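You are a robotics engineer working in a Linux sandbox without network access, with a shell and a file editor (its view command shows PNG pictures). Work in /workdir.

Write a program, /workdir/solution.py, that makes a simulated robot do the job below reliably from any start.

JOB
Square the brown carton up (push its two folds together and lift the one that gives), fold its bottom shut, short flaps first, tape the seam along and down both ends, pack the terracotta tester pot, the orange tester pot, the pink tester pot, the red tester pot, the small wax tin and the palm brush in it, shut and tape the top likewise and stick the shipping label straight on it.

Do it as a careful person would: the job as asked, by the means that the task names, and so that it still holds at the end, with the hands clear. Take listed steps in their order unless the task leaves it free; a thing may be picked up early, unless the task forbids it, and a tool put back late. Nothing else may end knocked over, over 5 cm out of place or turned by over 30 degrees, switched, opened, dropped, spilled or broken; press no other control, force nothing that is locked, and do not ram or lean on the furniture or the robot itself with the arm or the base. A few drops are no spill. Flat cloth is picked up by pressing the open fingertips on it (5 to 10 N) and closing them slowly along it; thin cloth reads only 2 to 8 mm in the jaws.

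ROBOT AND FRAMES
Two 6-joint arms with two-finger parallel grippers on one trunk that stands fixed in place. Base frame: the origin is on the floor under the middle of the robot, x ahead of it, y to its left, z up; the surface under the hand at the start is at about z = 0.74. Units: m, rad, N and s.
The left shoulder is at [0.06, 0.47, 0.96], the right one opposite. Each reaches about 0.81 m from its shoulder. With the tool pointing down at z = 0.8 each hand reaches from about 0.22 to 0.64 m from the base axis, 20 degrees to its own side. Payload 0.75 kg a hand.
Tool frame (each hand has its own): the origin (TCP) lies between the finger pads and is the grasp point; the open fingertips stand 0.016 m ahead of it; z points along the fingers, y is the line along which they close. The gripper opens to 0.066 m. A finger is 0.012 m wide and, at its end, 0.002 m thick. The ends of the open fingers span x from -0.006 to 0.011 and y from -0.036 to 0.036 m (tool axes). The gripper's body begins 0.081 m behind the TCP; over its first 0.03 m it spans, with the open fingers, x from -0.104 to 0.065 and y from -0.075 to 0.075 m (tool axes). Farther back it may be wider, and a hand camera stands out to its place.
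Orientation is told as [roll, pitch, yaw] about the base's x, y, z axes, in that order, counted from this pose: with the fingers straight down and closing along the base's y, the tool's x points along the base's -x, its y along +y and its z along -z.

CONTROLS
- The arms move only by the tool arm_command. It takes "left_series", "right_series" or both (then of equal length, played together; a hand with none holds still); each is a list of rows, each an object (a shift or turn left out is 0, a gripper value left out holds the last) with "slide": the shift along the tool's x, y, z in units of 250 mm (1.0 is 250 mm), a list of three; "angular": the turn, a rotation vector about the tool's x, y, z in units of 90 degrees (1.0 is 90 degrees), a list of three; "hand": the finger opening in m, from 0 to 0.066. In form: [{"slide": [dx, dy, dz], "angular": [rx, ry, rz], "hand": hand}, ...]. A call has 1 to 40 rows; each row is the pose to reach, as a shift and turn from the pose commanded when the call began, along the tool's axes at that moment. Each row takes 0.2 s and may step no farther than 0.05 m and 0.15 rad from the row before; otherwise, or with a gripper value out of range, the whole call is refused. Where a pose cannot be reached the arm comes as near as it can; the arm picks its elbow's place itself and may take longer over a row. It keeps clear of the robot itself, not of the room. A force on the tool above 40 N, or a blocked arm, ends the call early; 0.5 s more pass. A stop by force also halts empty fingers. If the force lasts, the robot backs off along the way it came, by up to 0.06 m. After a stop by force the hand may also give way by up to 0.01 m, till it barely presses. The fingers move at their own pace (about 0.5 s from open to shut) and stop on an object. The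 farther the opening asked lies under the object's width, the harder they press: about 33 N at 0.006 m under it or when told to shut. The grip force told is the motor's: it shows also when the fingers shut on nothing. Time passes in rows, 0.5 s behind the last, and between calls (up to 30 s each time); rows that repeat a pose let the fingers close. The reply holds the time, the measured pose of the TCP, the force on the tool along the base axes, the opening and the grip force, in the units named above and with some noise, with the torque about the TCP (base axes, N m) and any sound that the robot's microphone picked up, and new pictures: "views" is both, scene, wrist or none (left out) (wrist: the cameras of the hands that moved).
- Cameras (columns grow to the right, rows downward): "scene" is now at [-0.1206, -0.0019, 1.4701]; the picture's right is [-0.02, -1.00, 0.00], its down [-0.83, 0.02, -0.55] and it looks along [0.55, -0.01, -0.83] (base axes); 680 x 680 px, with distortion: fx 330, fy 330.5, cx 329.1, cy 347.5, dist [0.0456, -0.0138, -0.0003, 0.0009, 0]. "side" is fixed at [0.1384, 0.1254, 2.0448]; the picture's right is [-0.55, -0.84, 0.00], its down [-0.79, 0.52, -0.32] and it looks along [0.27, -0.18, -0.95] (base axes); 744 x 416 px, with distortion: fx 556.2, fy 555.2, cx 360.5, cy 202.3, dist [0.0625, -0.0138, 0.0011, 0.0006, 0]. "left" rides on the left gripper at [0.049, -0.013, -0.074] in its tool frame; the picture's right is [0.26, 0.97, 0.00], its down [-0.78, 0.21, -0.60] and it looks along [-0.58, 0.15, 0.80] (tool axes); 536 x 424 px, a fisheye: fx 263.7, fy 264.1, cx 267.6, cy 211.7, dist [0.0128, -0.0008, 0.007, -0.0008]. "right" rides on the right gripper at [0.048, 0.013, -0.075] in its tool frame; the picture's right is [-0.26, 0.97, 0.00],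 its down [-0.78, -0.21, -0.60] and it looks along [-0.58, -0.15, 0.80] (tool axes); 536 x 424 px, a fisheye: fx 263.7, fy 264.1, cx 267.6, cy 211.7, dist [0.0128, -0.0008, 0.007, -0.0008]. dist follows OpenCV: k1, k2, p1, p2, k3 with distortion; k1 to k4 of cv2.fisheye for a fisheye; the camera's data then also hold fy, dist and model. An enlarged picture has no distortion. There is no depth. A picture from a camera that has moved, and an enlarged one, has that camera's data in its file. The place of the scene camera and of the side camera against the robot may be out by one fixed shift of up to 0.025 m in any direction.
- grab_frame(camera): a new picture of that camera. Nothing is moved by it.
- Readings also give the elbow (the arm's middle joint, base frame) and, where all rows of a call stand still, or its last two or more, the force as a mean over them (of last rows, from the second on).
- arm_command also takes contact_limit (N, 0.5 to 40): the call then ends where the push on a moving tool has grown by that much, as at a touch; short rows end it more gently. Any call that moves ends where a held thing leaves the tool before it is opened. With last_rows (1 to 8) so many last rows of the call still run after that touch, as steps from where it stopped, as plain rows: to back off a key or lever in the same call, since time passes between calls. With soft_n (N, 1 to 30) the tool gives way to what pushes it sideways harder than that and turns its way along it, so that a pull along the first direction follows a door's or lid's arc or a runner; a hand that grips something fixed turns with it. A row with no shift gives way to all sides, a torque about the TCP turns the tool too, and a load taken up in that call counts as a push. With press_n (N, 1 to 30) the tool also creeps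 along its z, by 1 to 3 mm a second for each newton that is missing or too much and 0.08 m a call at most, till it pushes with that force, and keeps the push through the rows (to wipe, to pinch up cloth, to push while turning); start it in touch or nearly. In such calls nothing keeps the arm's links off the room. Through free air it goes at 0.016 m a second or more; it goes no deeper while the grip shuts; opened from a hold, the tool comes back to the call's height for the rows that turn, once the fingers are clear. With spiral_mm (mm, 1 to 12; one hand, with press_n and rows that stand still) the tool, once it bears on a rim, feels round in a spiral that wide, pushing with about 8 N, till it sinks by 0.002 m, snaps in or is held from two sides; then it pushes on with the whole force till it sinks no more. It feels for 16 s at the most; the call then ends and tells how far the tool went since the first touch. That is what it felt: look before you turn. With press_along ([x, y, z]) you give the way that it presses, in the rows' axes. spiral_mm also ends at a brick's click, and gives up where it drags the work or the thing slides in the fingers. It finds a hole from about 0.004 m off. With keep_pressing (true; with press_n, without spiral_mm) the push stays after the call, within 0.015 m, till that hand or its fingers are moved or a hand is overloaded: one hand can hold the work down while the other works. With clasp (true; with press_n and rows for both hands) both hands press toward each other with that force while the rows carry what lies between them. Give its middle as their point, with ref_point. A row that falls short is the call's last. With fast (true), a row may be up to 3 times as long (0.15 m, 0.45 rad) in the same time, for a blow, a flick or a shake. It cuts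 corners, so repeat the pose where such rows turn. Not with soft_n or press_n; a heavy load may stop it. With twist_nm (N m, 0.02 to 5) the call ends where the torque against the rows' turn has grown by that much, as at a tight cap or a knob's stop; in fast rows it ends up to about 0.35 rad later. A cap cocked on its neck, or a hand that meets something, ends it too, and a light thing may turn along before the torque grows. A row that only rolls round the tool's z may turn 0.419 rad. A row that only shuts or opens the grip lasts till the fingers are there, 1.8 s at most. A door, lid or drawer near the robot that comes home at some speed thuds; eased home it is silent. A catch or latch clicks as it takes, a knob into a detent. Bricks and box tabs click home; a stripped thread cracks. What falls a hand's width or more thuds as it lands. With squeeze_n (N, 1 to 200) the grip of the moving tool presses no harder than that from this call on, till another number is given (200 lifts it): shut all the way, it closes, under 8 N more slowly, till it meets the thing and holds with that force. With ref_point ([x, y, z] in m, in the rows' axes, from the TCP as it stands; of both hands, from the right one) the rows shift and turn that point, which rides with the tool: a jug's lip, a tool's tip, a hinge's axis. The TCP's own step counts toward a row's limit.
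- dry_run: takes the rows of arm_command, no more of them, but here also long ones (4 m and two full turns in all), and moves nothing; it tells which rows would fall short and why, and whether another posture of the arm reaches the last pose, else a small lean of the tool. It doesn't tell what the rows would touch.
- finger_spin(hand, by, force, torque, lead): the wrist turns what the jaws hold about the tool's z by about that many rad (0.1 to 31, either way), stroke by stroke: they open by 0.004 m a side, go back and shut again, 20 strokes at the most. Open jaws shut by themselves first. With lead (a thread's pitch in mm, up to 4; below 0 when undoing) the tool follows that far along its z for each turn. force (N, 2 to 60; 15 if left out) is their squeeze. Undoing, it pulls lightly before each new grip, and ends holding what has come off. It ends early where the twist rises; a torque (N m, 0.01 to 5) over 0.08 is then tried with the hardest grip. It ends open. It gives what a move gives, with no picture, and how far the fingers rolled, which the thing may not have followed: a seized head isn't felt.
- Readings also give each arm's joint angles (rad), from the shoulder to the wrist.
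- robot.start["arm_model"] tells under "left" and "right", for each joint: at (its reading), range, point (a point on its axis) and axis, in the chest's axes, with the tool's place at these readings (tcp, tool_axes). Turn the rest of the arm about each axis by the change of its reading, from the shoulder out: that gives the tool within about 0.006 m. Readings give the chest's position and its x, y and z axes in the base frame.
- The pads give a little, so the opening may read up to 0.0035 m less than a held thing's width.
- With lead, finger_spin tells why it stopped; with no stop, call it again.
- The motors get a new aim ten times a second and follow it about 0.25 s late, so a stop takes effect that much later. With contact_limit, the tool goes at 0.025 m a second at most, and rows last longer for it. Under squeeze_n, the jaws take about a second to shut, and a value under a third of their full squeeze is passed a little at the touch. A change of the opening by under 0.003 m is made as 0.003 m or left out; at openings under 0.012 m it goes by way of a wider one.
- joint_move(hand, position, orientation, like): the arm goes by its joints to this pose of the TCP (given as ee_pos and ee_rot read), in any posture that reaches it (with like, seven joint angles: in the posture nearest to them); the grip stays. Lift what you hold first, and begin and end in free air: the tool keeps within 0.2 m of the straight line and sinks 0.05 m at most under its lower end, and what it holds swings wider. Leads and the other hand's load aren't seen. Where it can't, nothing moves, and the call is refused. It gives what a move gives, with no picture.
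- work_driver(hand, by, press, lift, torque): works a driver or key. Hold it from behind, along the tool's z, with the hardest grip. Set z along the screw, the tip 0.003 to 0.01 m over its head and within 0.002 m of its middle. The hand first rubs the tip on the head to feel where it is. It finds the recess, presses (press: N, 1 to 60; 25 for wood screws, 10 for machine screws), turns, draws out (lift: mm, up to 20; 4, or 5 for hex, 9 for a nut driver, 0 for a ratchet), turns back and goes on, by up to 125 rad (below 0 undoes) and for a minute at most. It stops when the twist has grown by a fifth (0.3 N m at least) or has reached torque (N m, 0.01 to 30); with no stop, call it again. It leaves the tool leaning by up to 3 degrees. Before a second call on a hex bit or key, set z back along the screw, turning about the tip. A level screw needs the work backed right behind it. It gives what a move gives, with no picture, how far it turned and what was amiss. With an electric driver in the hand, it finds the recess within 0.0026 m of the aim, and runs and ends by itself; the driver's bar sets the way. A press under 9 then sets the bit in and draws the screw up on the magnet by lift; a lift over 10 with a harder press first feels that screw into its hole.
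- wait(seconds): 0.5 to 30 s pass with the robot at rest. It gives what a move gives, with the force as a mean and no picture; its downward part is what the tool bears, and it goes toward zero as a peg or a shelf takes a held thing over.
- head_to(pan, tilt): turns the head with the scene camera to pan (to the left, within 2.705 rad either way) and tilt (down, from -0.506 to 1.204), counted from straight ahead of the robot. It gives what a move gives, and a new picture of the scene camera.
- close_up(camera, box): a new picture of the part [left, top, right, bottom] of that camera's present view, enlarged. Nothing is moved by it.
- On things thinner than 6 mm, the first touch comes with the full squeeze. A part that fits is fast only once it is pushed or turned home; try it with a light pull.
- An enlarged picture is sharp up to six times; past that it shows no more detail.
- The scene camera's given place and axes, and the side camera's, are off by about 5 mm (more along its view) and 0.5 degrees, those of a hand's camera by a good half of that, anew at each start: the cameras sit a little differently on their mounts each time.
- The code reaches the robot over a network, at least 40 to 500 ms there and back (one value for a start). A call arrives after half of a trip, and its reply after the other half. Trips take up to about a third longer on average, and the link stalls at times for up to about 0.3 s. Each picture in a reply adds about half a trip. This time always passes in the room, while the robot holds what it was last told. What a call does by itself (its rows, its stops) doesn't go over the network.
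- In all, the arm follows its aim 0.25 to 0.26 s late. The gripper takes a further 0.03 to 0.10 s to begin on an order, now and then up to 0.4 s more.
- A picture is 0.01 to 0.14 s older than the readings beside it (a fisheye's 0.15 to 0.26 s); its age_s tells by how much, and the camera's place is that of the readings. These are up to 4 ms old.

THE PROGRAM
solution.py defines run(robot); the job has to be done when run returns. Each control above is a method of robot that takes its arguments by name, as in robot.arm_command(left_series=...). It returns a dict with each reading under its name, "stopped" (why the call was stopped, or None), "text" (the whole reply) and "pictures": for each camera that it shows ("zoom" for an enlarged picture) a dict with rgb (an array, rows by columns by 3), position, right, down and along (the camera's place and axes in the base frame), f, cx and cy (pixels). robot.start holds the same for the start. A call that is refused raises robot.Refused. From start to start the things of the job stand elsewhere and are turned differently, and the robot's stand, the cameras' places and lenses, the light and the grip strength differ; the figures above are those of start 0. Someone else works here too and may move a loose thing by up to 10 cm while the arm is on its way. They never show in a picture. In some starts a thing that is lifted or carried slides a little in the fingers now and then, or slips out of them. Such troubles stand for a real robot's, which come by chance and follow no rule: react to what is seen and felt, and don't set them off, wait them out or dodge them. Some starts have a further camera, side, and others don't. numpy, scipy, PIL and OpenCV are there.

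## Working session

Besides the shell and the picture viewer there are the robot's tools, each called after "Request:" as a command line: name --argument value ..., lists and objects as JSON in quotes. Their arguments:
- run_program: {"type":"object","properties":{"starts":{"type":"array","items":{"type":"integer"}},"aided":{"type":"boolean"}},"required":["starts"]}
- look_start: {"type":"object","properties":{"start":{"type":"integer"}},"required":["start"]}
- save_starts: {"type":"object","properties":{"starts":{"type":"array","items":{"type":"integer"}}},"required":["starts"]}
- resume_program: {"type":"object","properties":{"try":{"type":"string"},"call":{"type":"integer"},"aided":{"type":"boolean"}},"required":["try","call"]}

Start 0 reads:
time_s: 0.0
left_ee_pos: [0.3422, 0.0858, 0.9625]
left_ee_rot: [0.019, 0.014, -0.003]
left_force: [0.2, 0.2, 0.1]
left_moment: [-0.01, -0.02, 0.0]
left_opening: 0.0659
left_grasp_force: 0.0
left_joint angles: [0.937, 0.452, 0.0, 1.258, 0.0, 1.456, 0.934]
left_elbow: [0.169, 0.3211, 1.204]
right_ee_pos: [0.3507, -0.2269, 1.0597]
right_ee_rot: [-0.012, 0.016, 0.005]
right_force: [0.0, 0.4, -0.4]
right_moment: [-0.01, -0.01, 0.0]
right_opening: 0.0659
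right_grasp_force: 0.0
right_joint angles: [0.696, 0.079, 0.0, 1.477, 0.002, 1.607, 0.691]
right_elbow: [0.1239, -0.417, 1.254]
chest position: [0.0003, 0.0, 0.9599]
chest axes: [[1.0, 0.0004, 0.0], [-0.0004, 1.0, 0.0], [0.0, 0.0, 1.0]]
head pan, tilt: [-0.021, 0.984]
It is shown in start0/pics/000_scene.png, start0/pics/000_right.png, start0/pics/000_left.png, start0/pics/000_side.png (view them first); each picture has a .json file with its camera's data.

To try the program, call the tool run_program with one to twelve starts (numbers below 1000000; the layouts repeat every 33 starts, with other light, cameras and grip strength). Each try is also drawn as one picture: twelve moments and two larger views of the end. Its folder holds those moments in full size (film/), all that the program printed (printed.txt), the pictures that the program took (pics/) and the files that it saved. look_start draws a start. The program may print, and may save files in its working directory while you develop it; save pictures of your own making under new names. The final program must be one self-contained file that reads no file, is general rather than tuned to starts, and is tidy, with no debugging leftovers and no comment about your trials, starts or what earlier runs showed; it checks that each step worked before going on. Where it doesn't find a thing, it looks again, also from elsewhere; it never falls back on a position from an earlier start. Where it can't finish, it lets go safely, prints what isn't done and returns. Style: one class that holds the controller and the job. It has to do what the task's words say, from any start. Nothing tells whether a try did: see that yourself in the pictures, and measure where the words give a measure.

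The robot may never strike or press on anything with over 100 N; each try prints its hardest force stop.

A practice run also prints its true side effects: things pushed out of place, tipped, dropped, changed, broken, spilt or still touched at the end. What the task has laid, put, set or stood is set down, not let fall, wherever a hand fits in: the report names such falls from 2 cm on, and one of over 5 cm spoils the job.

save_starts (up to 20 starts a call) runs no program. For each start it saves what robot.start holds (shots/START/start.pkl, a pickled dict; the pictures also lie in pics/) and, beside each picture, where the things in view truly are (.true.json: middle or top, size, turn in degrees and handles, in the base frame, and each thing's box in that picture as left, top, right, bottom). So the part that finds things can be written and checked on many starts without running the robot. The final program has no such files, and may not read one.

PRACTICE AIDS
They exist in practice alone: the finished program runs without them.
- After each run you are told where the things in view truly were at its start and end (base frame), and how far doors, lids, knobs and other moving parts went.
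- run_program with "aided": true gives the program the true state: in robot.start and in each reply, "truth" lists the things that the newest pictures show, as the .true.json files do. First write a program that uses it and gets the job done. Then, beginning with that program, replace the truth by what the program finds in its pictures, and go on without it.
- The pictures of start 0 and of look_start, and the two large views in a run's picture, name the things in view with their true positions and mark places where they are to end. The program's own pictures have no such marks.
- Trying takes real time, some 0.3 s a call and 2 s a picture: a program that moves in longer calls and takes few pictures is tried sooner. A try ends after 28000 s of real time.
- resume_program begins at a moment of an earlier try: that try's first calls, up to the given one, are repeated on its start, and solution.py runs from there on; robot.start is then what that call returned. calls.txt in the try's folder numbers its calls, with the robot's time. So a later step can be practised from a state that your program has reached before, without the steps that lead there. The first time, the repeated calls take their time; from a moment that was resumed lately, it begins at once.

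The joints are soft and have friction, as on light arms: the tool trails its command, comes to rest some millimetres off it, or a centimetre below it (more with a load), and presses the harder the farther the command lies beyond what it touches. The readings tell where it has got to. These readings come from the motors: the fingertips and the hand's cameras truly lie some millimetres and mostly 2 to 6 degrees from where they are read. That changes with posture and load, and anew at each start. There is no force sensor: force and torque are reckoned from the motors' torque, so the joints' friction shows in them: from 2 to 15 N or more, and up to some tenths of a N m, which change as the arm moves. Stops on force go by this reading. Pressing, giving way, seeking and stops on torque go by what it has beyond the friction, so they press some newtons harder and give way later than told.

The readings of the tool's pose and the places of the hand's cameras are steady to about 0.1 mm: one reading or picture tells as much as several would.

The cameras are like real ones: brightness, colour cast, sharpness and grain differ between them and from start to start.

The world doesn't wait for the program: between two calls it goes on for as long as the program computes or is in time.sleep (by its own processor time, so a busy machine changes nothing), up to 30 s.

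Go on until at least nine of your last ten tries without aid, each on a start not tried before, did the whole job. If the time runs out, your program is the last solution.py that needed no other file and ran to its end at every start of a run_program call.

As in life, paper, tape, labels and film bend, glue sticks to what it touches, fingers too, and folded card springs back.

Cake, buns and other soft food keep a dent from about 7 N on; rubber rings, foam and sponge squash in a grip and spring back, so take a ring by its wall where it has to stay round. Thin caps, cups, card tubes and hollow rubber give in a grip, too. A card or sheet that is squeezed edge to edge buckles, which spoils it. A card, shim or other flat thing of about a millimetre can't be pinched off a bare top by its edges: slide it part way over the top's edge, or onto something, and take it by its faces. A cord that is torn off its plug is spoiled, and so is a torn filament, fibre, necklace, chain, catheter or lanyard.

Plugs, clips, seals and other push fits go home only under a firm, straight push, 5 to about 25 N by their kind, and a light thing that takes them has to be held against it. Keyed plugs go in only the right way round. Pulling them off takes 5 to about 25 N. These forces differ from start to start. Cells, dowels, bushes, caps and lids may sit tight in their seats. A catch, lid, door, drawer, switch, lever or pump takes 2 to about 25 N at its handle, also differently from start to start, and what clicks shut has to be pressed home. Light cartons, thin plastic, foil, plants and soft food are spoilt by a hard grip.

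```bash
cd /workdir; ls -laR . | head -50; cat start0/pics/*.json; nproc; free -g; python3 --version
```

```text
.:
total 16
drwxr-xr-x  4 agent agent 4096 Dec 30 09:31 .
drwxr-xr-x 22 root  root  4096 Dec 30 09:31 ..
drwxr-xr-x  2 agent agent 4096 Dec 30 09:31 pics
drwxr-xr-x  3 agent agent 4096 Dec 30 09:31 start0

./pics:
total 8
drwxr-xr-x 2 agent agent 4096 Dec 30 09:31 .
drwxr-xr-x 4 agent agent 4096 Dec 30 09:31 ..

./start0:
total 12
drwxr-xr-x 3 agent agent 4096 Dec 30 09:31 .
drwxr-xr-x 4 agent agent 4096 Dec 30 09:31 ..
drwxr-xr-x 2 agent agent 4096 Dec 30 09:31 pics

./start0/pics:
total 1672
drwxr-xr-x 2 agent agent   4096 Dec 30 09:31 .
drwxr-xr-x 3 agent agent   4096 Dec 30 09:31 ..
-rw-r--r-- 1 agent agent    273 Jan  1  1970 000_left.json
-rw-r--r-- 1 agent agent 305626 Jan  1  1970 000_left.png
-rw-r--r-- 1 agent agent    276 Jan  1  1970 000_right.json
-rw-r--r-- 1 agent agent 332553 Jan  1  1970 000_right.png
-rw-r--r-- 1 agent agent    280 Jan  1  1970 000_scene.json
-rw-r--r-- 1 agent agent 623787 Jan  1  1970 000_scene.png
-rw-r--r-- 1 agent agent    277 Jan  1  1970 000_side.json
-rw-r--r-- 1 agent agent 417571 Jan  1  1970 000_side.png
{"position": [0.2939, 0.0719, 1.0365], "right": [-0.2549, 0.9667, 0.0228], "down": [0.784, 0.1928, 0.5901], "along": [0.5661, 0.1683, -0.8069], "f": 263.7, "cx": 267.6, "cy": 211.7, "fy": 264.1, "dist": [0.0128, -0.0008, 0.007, -0.0008], "model": "fisheye", "age_s": 0.172}{"position": [0.3036, -0.2132, 1.1333], "right": [0.2495, 0.9683, -0.0152], "down": [0.7857, -0.1932, 0.5877], "along": [0.5661, -0.1586, -0.809], "f": 263.7, "cx": 267.6, "cy": 211.7, "fy": 264.1, "dist": [0.0128, -0.0008, 0.007, -0.0008], "model": "fisheye", "age_s": 0.207}{"position": [-0.1206, -0.0019, 1.4701], "right": [-0.0206, -0.9998, 0.0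], "down": [-0.8327, 0.0171, -0.5534], "along": [0.5533, -0.0114, -0.8329], "f": 330.0, "cx": 329.1, "cy": 347.5, "fy": 330.5, "dist": [0.0456, -0.0138, -0.0003, 0.0009, 0], "model": "radial", "age_s": 0.095}{"position": [0.1384, 0.1254, 2.0448], "right": [-0.5453, -0.8383, 0.0], "down": [-0.7934, 0.5161, -0.3226], "along": [0.2704, -0.1759, -0.9465], "f": 556.2, "cx": 360.5, "cy": 202.3, "fy": 555.2, "dist": [0.0625, -0.0138, 0.0011, 0.0006, 0], "model": "radial", "age_s": 0.092}2
               total        used        free      shared  buff/cache   available
Mem:               3           0           3           0           0           3
Swap:              0           0           0
Python 3.13.15
```

View /workdir/start0/pics/000_scene.png

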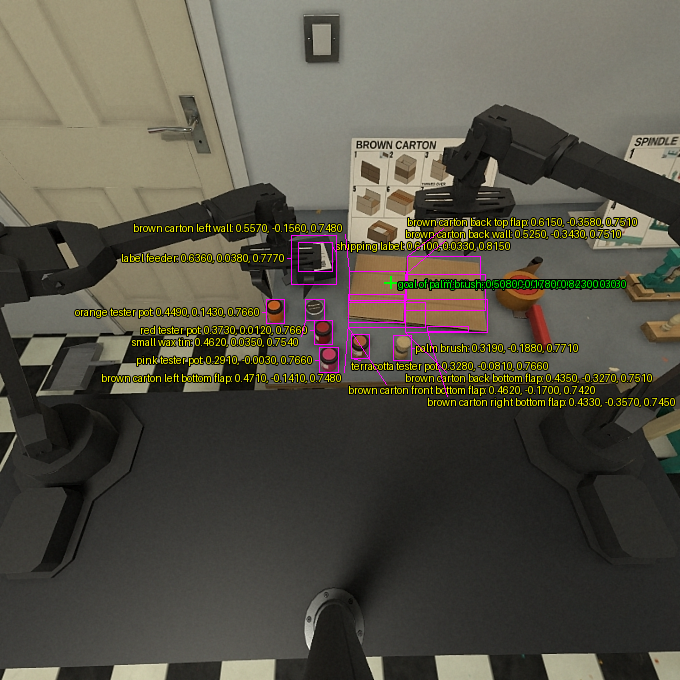

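View /workdir/start0/pics/000_right.png

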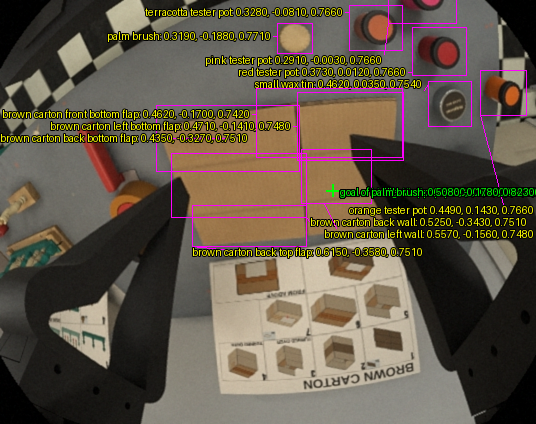

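View /workdir/start0/pics/000_left.png

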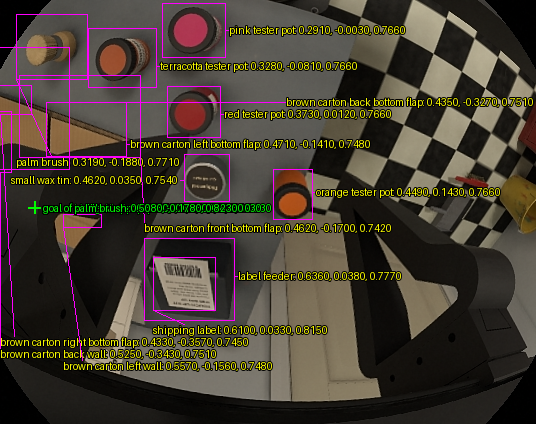

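View /workdir/start0/pics/000_side.png

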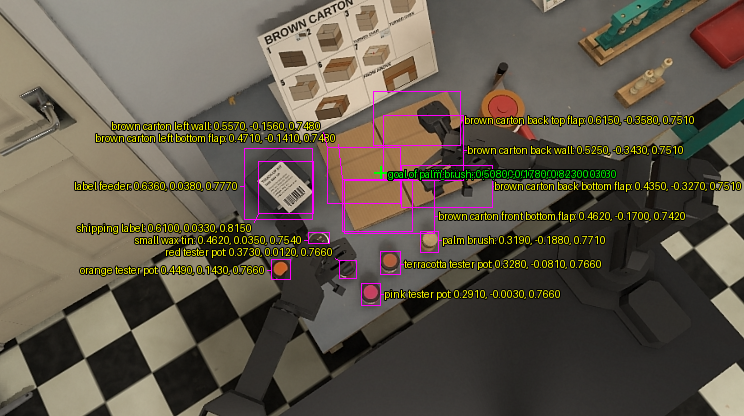

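Request:
save_starts --starts '[0,1,2,3,4,5,6,7,8,9,10,11,12,13,14,15,16,17,18,19]'

```text
shots/0: start.pkl, pics/000_scene.true.json, pics/000_right.true.json, pics/000_left.true.json, pics/000_side.true.json
shots/1: start.pkl, pics/000_scene.true.json, pics/000_right.true.json, pics/000_left.true.json, pics/000_side.true.json
shots/2: start.pkl, pics/000_scene.true.json, pics/000_right.true.json, pics/000_left.true.json, pics/000_side.true.json
shots/3: start.pkl, pics/000_scene.true.json, pics/000_right.true.json, pics/000_left.true.json, pics/000_side.true.json
shots/4: start.pkl, pics/000_scene.true.json, pics/000_right.true.json, pics/000_left.true.json, pics/000_side.true.json
shots/5: start.pkl, pics/000_scene.true.json, pics/000_right.true.json, pics/000_left.true.json, pics/000_side.true.json
shots/6: start.pkl, pics/000_scene.true.json, pics/000_right.true.json, pics/000_left.true.json, pics/000_side.true.json
shots/7: start.pkl, pics/000_scene.true.json, pics/000_right.true.json, pics/000_left.true.json, pics/000_side.true.json
shots/8: start.pkl, pics/000_scene.true.json, pics/000_right.true.json, pics/000_left.true.json, pics/000_side.true.json
shots/9: start.pkl, pics/000_scene.true.json, pics/000_right.true.json, pics/000_left.true.json, pics/000_side.true.json
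shots/10: start.pkl, pics/000_scene.true.json, pics/000_right.true.json, pics/000_left.true.json, pics/000_side.true.json
shots/11: start.pkl, pics/000_scene.true.json, pics/000_right.true.json, pics/000_left.true.json, pics/000_side.true.json
shots/12: start.pkl, pics/000_scene.true.json, pics/000_right.true.json, pics/000_left.true.json, pics/000_side.true.json
shots/13: start.pkl, pics/000_scene.true.json, pics/000_right.true.json, pics/000_left.true.json, pics/000_side.true.json
shots/14: start.pkl, pics/000_scene.true.json, pics/000_right.true.json, pics/000_left.true.json, pics/000_side.true.json
shots/15: start.pkl, pics/000_scene.true.json, pics/000_right.true.json, pics/000_left.true.json, pics/000_side.true.json
shots/16: start.pkl, pics/000_scene.true.json, pics/000_right.true.json, pics/000_left.true.json, pics/000_side.true.json
shots/17: start.pkl, pics/000_scene.true.json, pics/000_right.true.json, pics/000_left.true.json, pics/000_side.true.json
shots/18: start.pkl, pics/000_scene.true.json, pics/000_right.true.json, pics/000_left.true.json, pics/000_side.true.json
shots/19: start.pkl, pics/000_scene.true.json, pics/000_right.true.json, pics/000_left.true.json, pics/000_side.true.json
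```

```bash
cd /workdir; ls -R shots/0; cat shots/0/pics/000_scene.true.json; python3 -c "
import pickle
s=pickle.load(open('shots/0/start.pkl','rb'))
for k,v in s.items():
    if k=='pictures':
        for c,p in v.items(): print(c,{a:(b if a!='rgb' else b.shape) for a,b in p.items()})
    else: print(k,':',v)
"; pip list 2>/dev/null
```

```text
shots/0:
pics
start.pkl

shots/0/pics:
000_left.json
000_left.png
000_left.true.json
000_right.json
000_right.png
000_right.true.json
000_scene.json
000_scene.png
000_scene.true.json
000_side.json
000_side.png
000_side.true.json
{"time_s": 0.0, "things": [{"name": "terracotta tester pot", "centre": [0.328, -0.081, 0.766], "size": [0.045, 0.045, 0.052], "yaw": -155.0, "tilt": 0, "foot_top_z": [0.74, 0.792], "box": [351, 334, 369, 358]}, {"name": "brown carton inside", "top": [0.508, -0.178, 0.823], "size": [0.208, 0.148], "yaw": -100.0}, {"name": "orange tester pot", "centre": [0.449, 0.143, 0.766], "size": [0.045, 0.045, 0.052], "yaw": 113.0, "tilt": 0, "foot_top_z": [0.74, 0.792], "box": [266, 299, 284, 323]}, {"name": "pink tester pot", "centre": [0.291, -0.003, 0.766], "size": [0.045, 0.045, 0.052], "yaw": -177.0, "tilt": 0, "foot_top_z": [0.74, 0.792], "box": [319, 347, 338, 372]}, {"name": "red tester pot", "centre": [0.373, 0.012, 0.766], "size": [0.045, 0.045, 0.052], "yaw": 157.0, "tilt": 0, "foot_top_z": [0.74, 0.792], "box": [314, 320, 332, 344]}, {"name": "small wax tin", "centre": [0.462, 0.035, 0.754], "size": [0.054, 0.054, 0.028], "yaw": -81.0, "tilt": 0, "foot_top_z": [0.74, 0.768], "box": [305, 299, 324, 320]}, {"name": "palm brush", "centre": [0.319, -0.188, 0.771], "size": [0.04, 0.04, 0.062], "yaw": 37.0, "tilt": 0, "foot_top_z": [0.74, 0.802], "box": [393, 335, 411, 360]}, {"name": "shipping label", "centre":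 [0.61, 0.033, 0.815], "size": [0.076, 0.114, 0.0], "yaw": -78.0, "tilt": 0, "foot_top_z": [0.814, 0.816], "box": [298, 242, 332, 271]}, {"name": "brown carton back bottom flap", "centre": [0.435, -0.327, 0.751], "handles": [[0.397, -0.357, 0.751]], "moves": "turns", "axis": [-0.17, -0.99, 0.0], "pivot": [0.475, -0.334, 0.751], "now": 0.0, "shut_open": [90.0, 0.0], "box": [405, 299, 487, 332]}, {"name": "brown carton left bottom flap", "centre": [0.471, -0.141, 0.748], "handles": [[0.435, -0.16, 0.749]], "moves": "turns", "axis": [-0.17, -0.98, 0.03], "pivot": [0.511, -0.148, 0.748], "now": 0.0, "shut_open": [90.0, 0.0], "box": [348, 294, 404, 322]}, {"name": "brown carton front bottom flap", "centre": [0.462, -0.17, 0.742], "handles": [[0.437, -0.129, 0.742]], "moves": "turns", "axis": [0.17, 0.99, 0.0], "pivot": [0.502, -0.177, 0.742], "now": 0.0, "shut_open": [90.0, 0.0], "box": [348, 302, 425, 327]}, {"name": "brown carton right bottom flap", "centre": [0.433, -0.357, 0.745], "handles": [[0.406, -0.327, 0.744]], "moves": "turns", "axis": [0.17, 0.98, -0.03], "pivot": [0.473, -0.364, 0.745], "now": -0.0, "shut_open": [90.0, 0.0], "box": [427, 326, 468, 331]}, {"name": "label feeder", "centre": [0.636, 0.038, 0.777], "size": [0.12, 0.118, 0.075], "yaw": -78.0, "tilt": 0, "foot_top_z": [0.74, 0.815], "box": [291, 235, 336, 284]}, {"name": "brown carton back wall", "centre": [0.525, -0.343, 0.751], "moves": "turns", "axis": [-0.99, 0.17, 0.0], "pivot": [0.506, -0.451, 0.749], "now": 178.0, "shut_open": [90.0, 0.0], "box": [405, 274, 485, 310]}, {"name": "brown carton left wall", "centre": [0.557, -0.156, 0.748], "moves": "turns", "axis": [-0.99, 0.17, 0.0], "pivot": [0.544, -0.234, 0.749], "now": 2.0, "shut_open": [90.0, 0.0], "box": [349, 271, 406, 300]}, {"name": "brown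 carton back top flap", "centre": [0.615, -0.358, 0.751], "handles": [[0.646, -0.364, 0.751]], "moves": "turns", "axis": [0.17, 0.99, 0.0], "pivot": [0.574, -0.351, 0.751], "now": 0.0, "shut_open": [90.0, 0.0], "box": [407, 256, 480, 282]}]}stopped : None
text : time_s: 0.0
left_ee_pos: [0.3422, 0.0858, 0.9625]
left_ee_rot: [0.019, 0.014, -0.003]
left_force: [0.2, 0.2, 0.1]
left_moment: [-0.01, -0.02, 0.0]
left_opening: 0.0659
left_grasp_force: 0.0
left_joint angles: [0.937, 0.452, 0.0, 1.258, 0.0, 1.456, 0.934]
left_elbow: [0.169, 0.3211, 1.204]
right_ee_pos: [0.3507, -0.2269, 1.0597]
right_ee_rot: [-0.012, 0.016, 0.005]
right_force: [0.0, 0.4, -0.4]
right_moment: [-0.01, -0.01, 0.0]
right_opening: 0.0659
right_grasp_force: 0.0
right_joint angles: [0.696, 0.079, 0.0, 1.477, 0.002, 1.607, 0.691]
right_elbow: [0.1239, -0.417, 1.254]
chest position: [0.0003, 0.0, 0.9599]
chest axes: [[1.0, 0.0004, 0.0], [-0.0004, 1.0, 0.0], [0.0, 0.0, 1.0]]
head pan, tilt: [-0.021, 0.984]
time_s : 0.0
left_ee_pos : [0.3422, 0.0858, 0.9625]
left_ee_rot : [0.019, 0.014, -0.003]
left_force : [0.2, 0.2, 0.1]
left_moment : [-0.01, -0.02, 0.0]
left_opening : 0.0659
left_grasp_force : 0.0
left_joint angles : [0.937, 0.452, 0.0, 1.258, 0.0, 1.456, 0.934]
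left_elbow : [0.169, 0.3211, 1.204]
right_ee_pos : [0.3507, -0.2269, 1.0597]
right_ee_rot : [-0.012, 0.016, 0.005]
right_force : [0.0, 0.4, -0.4]
right_moment : [-0.01, -0.01, 0.0]
right_opening : 0.0659
right_grasp_force : 0.0
right_joint angles : [0.696, 0.079, 0.0, 1.477, 0.002, 1.607, 0.691]
right_elbow : [0.1239, -0.417, 1.254]
chest position : [0.0003, 0.0, 0.9599]
chest axes : [[1.0, 0.0004, 0.0], [-0.0004, 1.0, 0.0], [0.0, 0.0, 1.0]]
head pan, tilt : [-0.021, 0.984]
scene {'position': array([-0.1206, -0.0019,  1.4701]), 'right': array([-0.0206, -0.9998,  0.    ]), 'down': array([-0.8327,  0.0171, -0.5534]), 'along': array([ 0.5533, -0.0114, -0.8329]), 'f': 330.0, 'cx': 329.1, 'cy': 347.5, 'fy': 330.5, 'dist': array([ 0.0456, -0.0138, -0.0003,  0.0009,  0.    ]), 'model': 'radial', 'age_s': 0.095, 'rgb': (680, 680, 3)}
right {'position': array([ 0.3036, -0.2132,  1.1333]), 'right': array([ 0.2495,  0.9683, -0.0152]), 'down': array([ 0.7857, -0.1932,  0.5877]), 'along': array([ 0.5661, -0.1586, -0.809 ]), 'f': 263.7, 'cx': 267.6, 'cy': 211.7, 'fy': 264.1, 'dist': array([ 0.0128, -0.0008,  0.007 , -0.0008]), 'model': 'fisheye', 'age_s': 0.207, 'rgb': (424, 536, 3)}
left {'position': array([0.2939, 0.0719, 1.0365]), 'right': array([-0.2549,  0.9667,  0.0228]), 'down': array([0.784 , 0.1928, 0.5901]), 'along': array([ 0.5661,  0.1683, -0.8069]), 'f': 263.7, 'cx': 267.6, 'cy': 211.7, 'fy': 264.1, 'dist': array([ 0.0128, -0.0008,  0.007 , -0.0008]), 'model': 'fisheye', 'age_s': 0.172, 'rgb': (424, 536, 3)}
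side {'position': array([0.1384, 0.1254, 2.0448]), 'right': array([-0.5453, -0.8383,  0.    ]), 'down': array([-0.7934,  0.5161, -0.3226]), 'along': array([ 0.2704, -0.1759, -0.9465]), 'f': 556.2, 'cx': 360.5, 'cy': 202.3, 'fy': 555.2, 'dist': array([ 0.0625, -0.0138,  0.0011,  0.0006,  0.    ]), 'model': 'radial', 'age_s': 0.092, 'rgb': (416, 744, 3)}
arm_model : {'left': {'at': [0.93777, 0.45221, 0.00017, 1.25768, 0.00017, 1.45648, 0.93358], 'range': [[-3.05433, 3.05433], [-1.81514, 1.22173], [0.0, 0.0], [0.03491, 3.10669], [-3.05433, 3.05433], [-1.8326, 2.19911], [-3.05433, 3.05433]], 'point': [[0.06, 0.47, -0.0481], [0.06, 0.47, 0.0], [0.06, 0.47, 0.0], [0.1692, 0.3211, 0.2438], [0.2864, 0.1614, 0.2161], [0.345, 0.0816, 0.2022], [0.3435, 0.0837, 0.0975]], 'axis': [[0.0, 0.0, -1.0], [0.8062, 0.5916, 0.0], [0.0, 0.0, 0.0], [0.8062, 0.5916, 0.0], [-0.5859, 0.7984, 0.1387], [0.8062, 0.5916, -0.0003], [0.0148, -0.0198, 0.9997]], 'slides': [False, False, False, False, False, False, False], 'tcp': [0.3421, 0.0855, 0.0025], 'tool_axes': [[-0.9999, 0.0033, 0.0141], [0.0036, 0.9998, 0.0197], [-0.014, 0.0198, -0.9997]]}, 'right': {'at': [0.69569, 0.07854, 0.00017, 1.47568, 0.00105, 1.60762, 0.69063], 'range': [[-3.05433, 3.05433], [-1.81514, 1.22173], [0.0, 0.0], [0.03491, 3.10669], [-3.05433, 3.05433], [-1.8326, 2.19911], [-3.05433, 3.05433]], 'point': [[0.06, -0.47, -0.048], [0.06, -0.47, 0.0], [0.06, -0.47, 0.0], [0.1236, -0.4169, 0.2944], [0.2771, -0.2887, 0.2977], [0.3539, -0.2246, 0.2994], [0.3522, -0.2259, 0.1947]], 'axis': [[0.0, 0.0, 1.0], [-0.6409, 0.7676, 0.0], [0.0, 0.0, 0.0], [-0.6409, 0.7676, 0.0], [0.7675, 0.6408, 0.0166], [-0.6409, 0.7676, 0.001], [-0.0162, -0.0122, -0.9998]], 'slides': [False, False, False, False, False, False, False], 'tcp': [0.3507, -0.227, 0.0997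], 'tool_axes': [[-0.9999, -0.0042, 0.0154], [-0.0044, 0.9999, -0.0121], [-0.0154, -0.0122, -0.9998]]}}
```

Request:
save_starts --starts '[20,21,22]'

```text
shots/20: start.pkl, pics/000_scene.true.json, pics/000_right.true.json, pics/000_left.true.json, pics/000_side.true.json
shots/21: start.pkl, pics/000_scene.true.json, pics/000_right.true.json, pics/000_left.true.json, pics/000_side.true.json
shots/22: start.pkl, pics/000_scene.true.json, pics/000_right.true.json, pics/000_left.true.json, pics/000_side.true.json
```

```bash
cd /workdir; mkdir -p tools tmp; cat > tools/mont.py <<'E'
import pickle,cv2,numpy as np,sys
ims=[]
for s in range(23):
    d=pickle.load(open(f'shots/{s}/start.pkl','rb'))
    p=d['pictures']
    print(s,list(p), p['scene']['rgb'].shape, p['scene']['position'], p['scene']['f'], p['left']['rgb'].shape,p['left']['f'],p['left']['model'], d['left_ee_pos'], d['right_ee_pos'], d['chest position'], d['head pan, tilt'])
    im=p['scene']['rgb'][100:460,100:640].copy()
    im=cv2.resize(im,(540,360))
    cv2.putText(im,str(s),(5,25),0,0.9,(255,255,0),2)
    ims.append(im)
ims.append(ims[0]*0)
for k in range(2):
    m=np.vstack([np.hstack(ims[k*12+i*3:k*12+i*3+3]) for i in range(4)])
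    cv2.imwrite(f'tmp/m{k}.png',m[...,::-1])
E
python3 tools/mont.py
```

```text
0 ['scene', 'right', 'left', 'side'] (680, 680, 3) [-0.1206 -0.0019  1.4701] 330.0 (424, 536, 3) 263.7 fisheye [0.3422, 0.0858, 0.9625] [0.3507, -0.2269, 1.0597] [0.0003, 0.0, 0.9599] [-0.021, 0.984]
1 ['scene', 'right', 'left', 'side'] (680, 680, 3) [-0.1216  0.0036  1.4692] 324.5 (424, 536, 3) 263.7 fisheye [0.2752, 0.0919, 1.0744] [0.3022, -0.1838, 1.0771] [-0.0, 0.0001, 0.96] [0.042, 0.995]
2 ['scene', 'right', 'left', 'side'] (680, 680, 3) [-0.1241 -0.0068  1.4668] 349.2 (424, 536, 3) 263.7 fisheye [0.3827, 0.6309, 0.9526] [0.3248, -0.3263, 1.0104] [-0.0001, -0.0, 0.9599] [-0.082, 1.023]
3 ['scene', 'right', 'left', 'side'] (680, 680, 3) [-0.1171 -0.012   1.4747] 305.2 (424, 536, 3) 263.7 fisheye [0.2786, 0.0806, 1.0803] [0.3481, -0.231, 1.0535] [0.0001, 0.0001, 0.96] [-0.131, 0.932]
4 ['scene', 'right', 'left', 'side'] (680, 680, 3) [-0.1104  0.0168  1.4838] 271.8 (424, 536, 3) 263.7 fisheye [0.3721, 0.1908, 1.0207] [0.3224, -0.1428, 1.027] [0.0, -0.0001, 0.9599] [0.173, 0.836]
5 ['scene', 'right', 'left', 'side'] (680, 680, 3) [-0.1236 -0.0206  1.4695] 268.5 (424, 536, 3) 263.7 fisheye [0.3892, 0.1516, 0.9635] [0.3161, -0.1591, 1.0829] [0.0001, -0.0001, 0.9599] [-0.241, 0.991]
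6 ['scene', 'right', 'left', 'side'] (680, 680, 3) [-0.1062 -0.0054  1.4881] 354.2 (424, 536, 3) 263.7 fisheye [0.3608, 0.2102, 1.006] [0.3181, -0.1543, 1.0476] [-0.0, 0.0002, 0.9599] [-0.054, 0.794]
7 ['scene', 'right', 'left', 'side'] (680, 680, 3) [-0.1026  0.0087  1.4942] 280.2 (424, 536, 3) 263.7 fisheye [0.3194, 0.1522, 1.0319] [0.3258, -0.1368, 1.0528] [-0.0001, -0.0001, 0.9602] [0.084, 0.735]
8 ['scene', 'right', 'left', 'side'] (680, 680, 3) [-0.1148 -0.0015  1.4764] 305.8 (424, 536, 3) 263.7 fisheye [0.3919, 0.1434, 0.9633] [0.3688, -0.1952, 0.9955] [0.0001, -0.0, 0.96] [-0.017, 0.915]
9 ['scene', 'right', 'left', 'side'] (680, 680, 3) [-0.1238 -0.0053  1.4671] 289.3 (424, 536, 3) 263.7 fisheye [0.3069, 0.1765, 1.0853] [0.3287, -0.1288, 0.9951] [-0.0002, -0.0001, 0.9601] [-0.063, 1.019]
10 ['scene', 'right', 'left', 'side'] (680, 680, 3) [-0.1185 -0.0315  1.4786] 301.8 (424, 536, 3) 263.7 fisheye [0.3513, 0.0312, 0.9619] [0.4171, -0.3484, 1.0584] [0.0001, 0.0001, 0.96] [-0.342, 0.89]
11 ['scene', 'right', 'left', 'side'] (680, 680, 3) [-1.1840e-01  7.0000e-04  1.4724e+00] 351.8 (424, 536, 3) 263.7 fisheye [0.3306, 0.1268, 1.0451] [0.3988, -0.1905, 0.9872] [0.0, -0.0, 0.9599] [0.007, 0.958]
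12 ['scene', 'right', 'left', 'side'] (680, 680, 3) [-0.1219 -0.0032  1.4689] 334.4 (424, 536, 3) 263.7 fisheye [0.3312, 0.1218, 0.9899] [0.3184, -0.1528, 1.0548] [-0.0, 0.0001, 0.96] [-0.037, 0.998]
13 ['scene', 'right', 'left', 'side'] (680, 680, 3) [-0.1026 -0.003   1.4936] 303.5 (424, 536, 3) 263.7 fisheye [0.2765, 0.0874, 1.0483] [0.4151, -0.2719, 1.0066] [0.0001, -0.0, 0.9599] [-0.028, 0.738]
14 ['scene', 'right', 'left', 'side'] (680, 680, 3) [-0.119  -0.0156  1.4733] 331.6 (424, 536, 3) 263.7 fisheye [0.3337, 0.1192, 1.0399] [0.3163, -0.1575, 1.0408] [-0.0002, -0.0, 0.9598] [-0.176, 0.948]
15 ['scene', 'right', 'left', 'side'] (680, 680, 3) [-1.0770e-01  9.0000e-04  1.4856e+00] 270.2 (424, 536, 3) 263.7 fisheye [0.3578, 0.2174, 1.0596] [0.275, -0.0876, 1.0633] [0.0, 0.0002, 0.96] [0.009, 0.819]
16 ['scene', 'right', 'left', 'side'] (680, 680, 3) [-0.1141 -0.0025  1.4773] 298.9 (424, 536, 3) 263.7 fisheye [0.3739, 0.1864, 1.0087] [0.3403, -0.0917, 1.0032] [0.0002, 0.0, 0.96] [-0.026, 0.904]
17 ['scene', 'right', 'left', 'side'] (680, 680, 3) [-0.113   0.0228  1.4821] 275.9 (424, 536, 3) 263.7 fisheye [0.3647, 0.2044, 1.0457] [0.2726, -0.0961, 1.0567] [-0.0001, 0.0001, 0.9602] [0.239, 0.853]
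18 ['scene', 'right', 'left', 'side'] (680, 680, 3) [-0.1008 -0.014   1.4984] 276.0 (424, 536, 3) 263.7 fisheye [0.4513, 0.3259, 0.9838] [0.3469, -0.0581, 0.9615] [-0.0001, -0.0001, 0.96] [-0.131, 0.695]
19 ['scene', 'right', 'left', 'side'] (680, 680, 3) [-0.117  -0.0149  1.4752] 286.0 (424, 536, 3) 263.7 fisheye [0.3755, 0.1822, 1.0078] [0.3028, -0.1826, 1.0677] [0.0, 0.0001, 0.96] [-0.164, 0.927]
20 ['scene', 'right', 'left', 'side'] (680, 680, 3) [-0.1103  0.0101  1.4827] 325.3 (424, 536, 3) 263.7 fisheye [0.2614, 0.1257, 1.0685] [0.396, -0.1278, 0.9619] [0.0002, 0.0002, 0.9599] [0.105, 0.848]
21 ['scene', 'right', 'left', 'side'] (680, 680, 3) [-1.2420e-01 -6.0000e-04  1.4666e+00] 349.4 (424, 536, 3) 263.7 fisheye [0.3346, 0.1134, 1.0247] [0.3725, -0.1883, 1.0004] [-0.0001, 0.0001, 0.9602] [-0.007, 1.026]
22 ['scene', 'right', 'left', 'side'] (680, 680, 3) [-0.1097  0.0036  1.4829] 291.6 (424, 536, 3) 263.7 fisheye [0.4233, 0.313, 0.9868] [0.3506, -0.0171, 0.9603] [0.0001, 0.0001, 0.9601] [0.037, 0.845]
```

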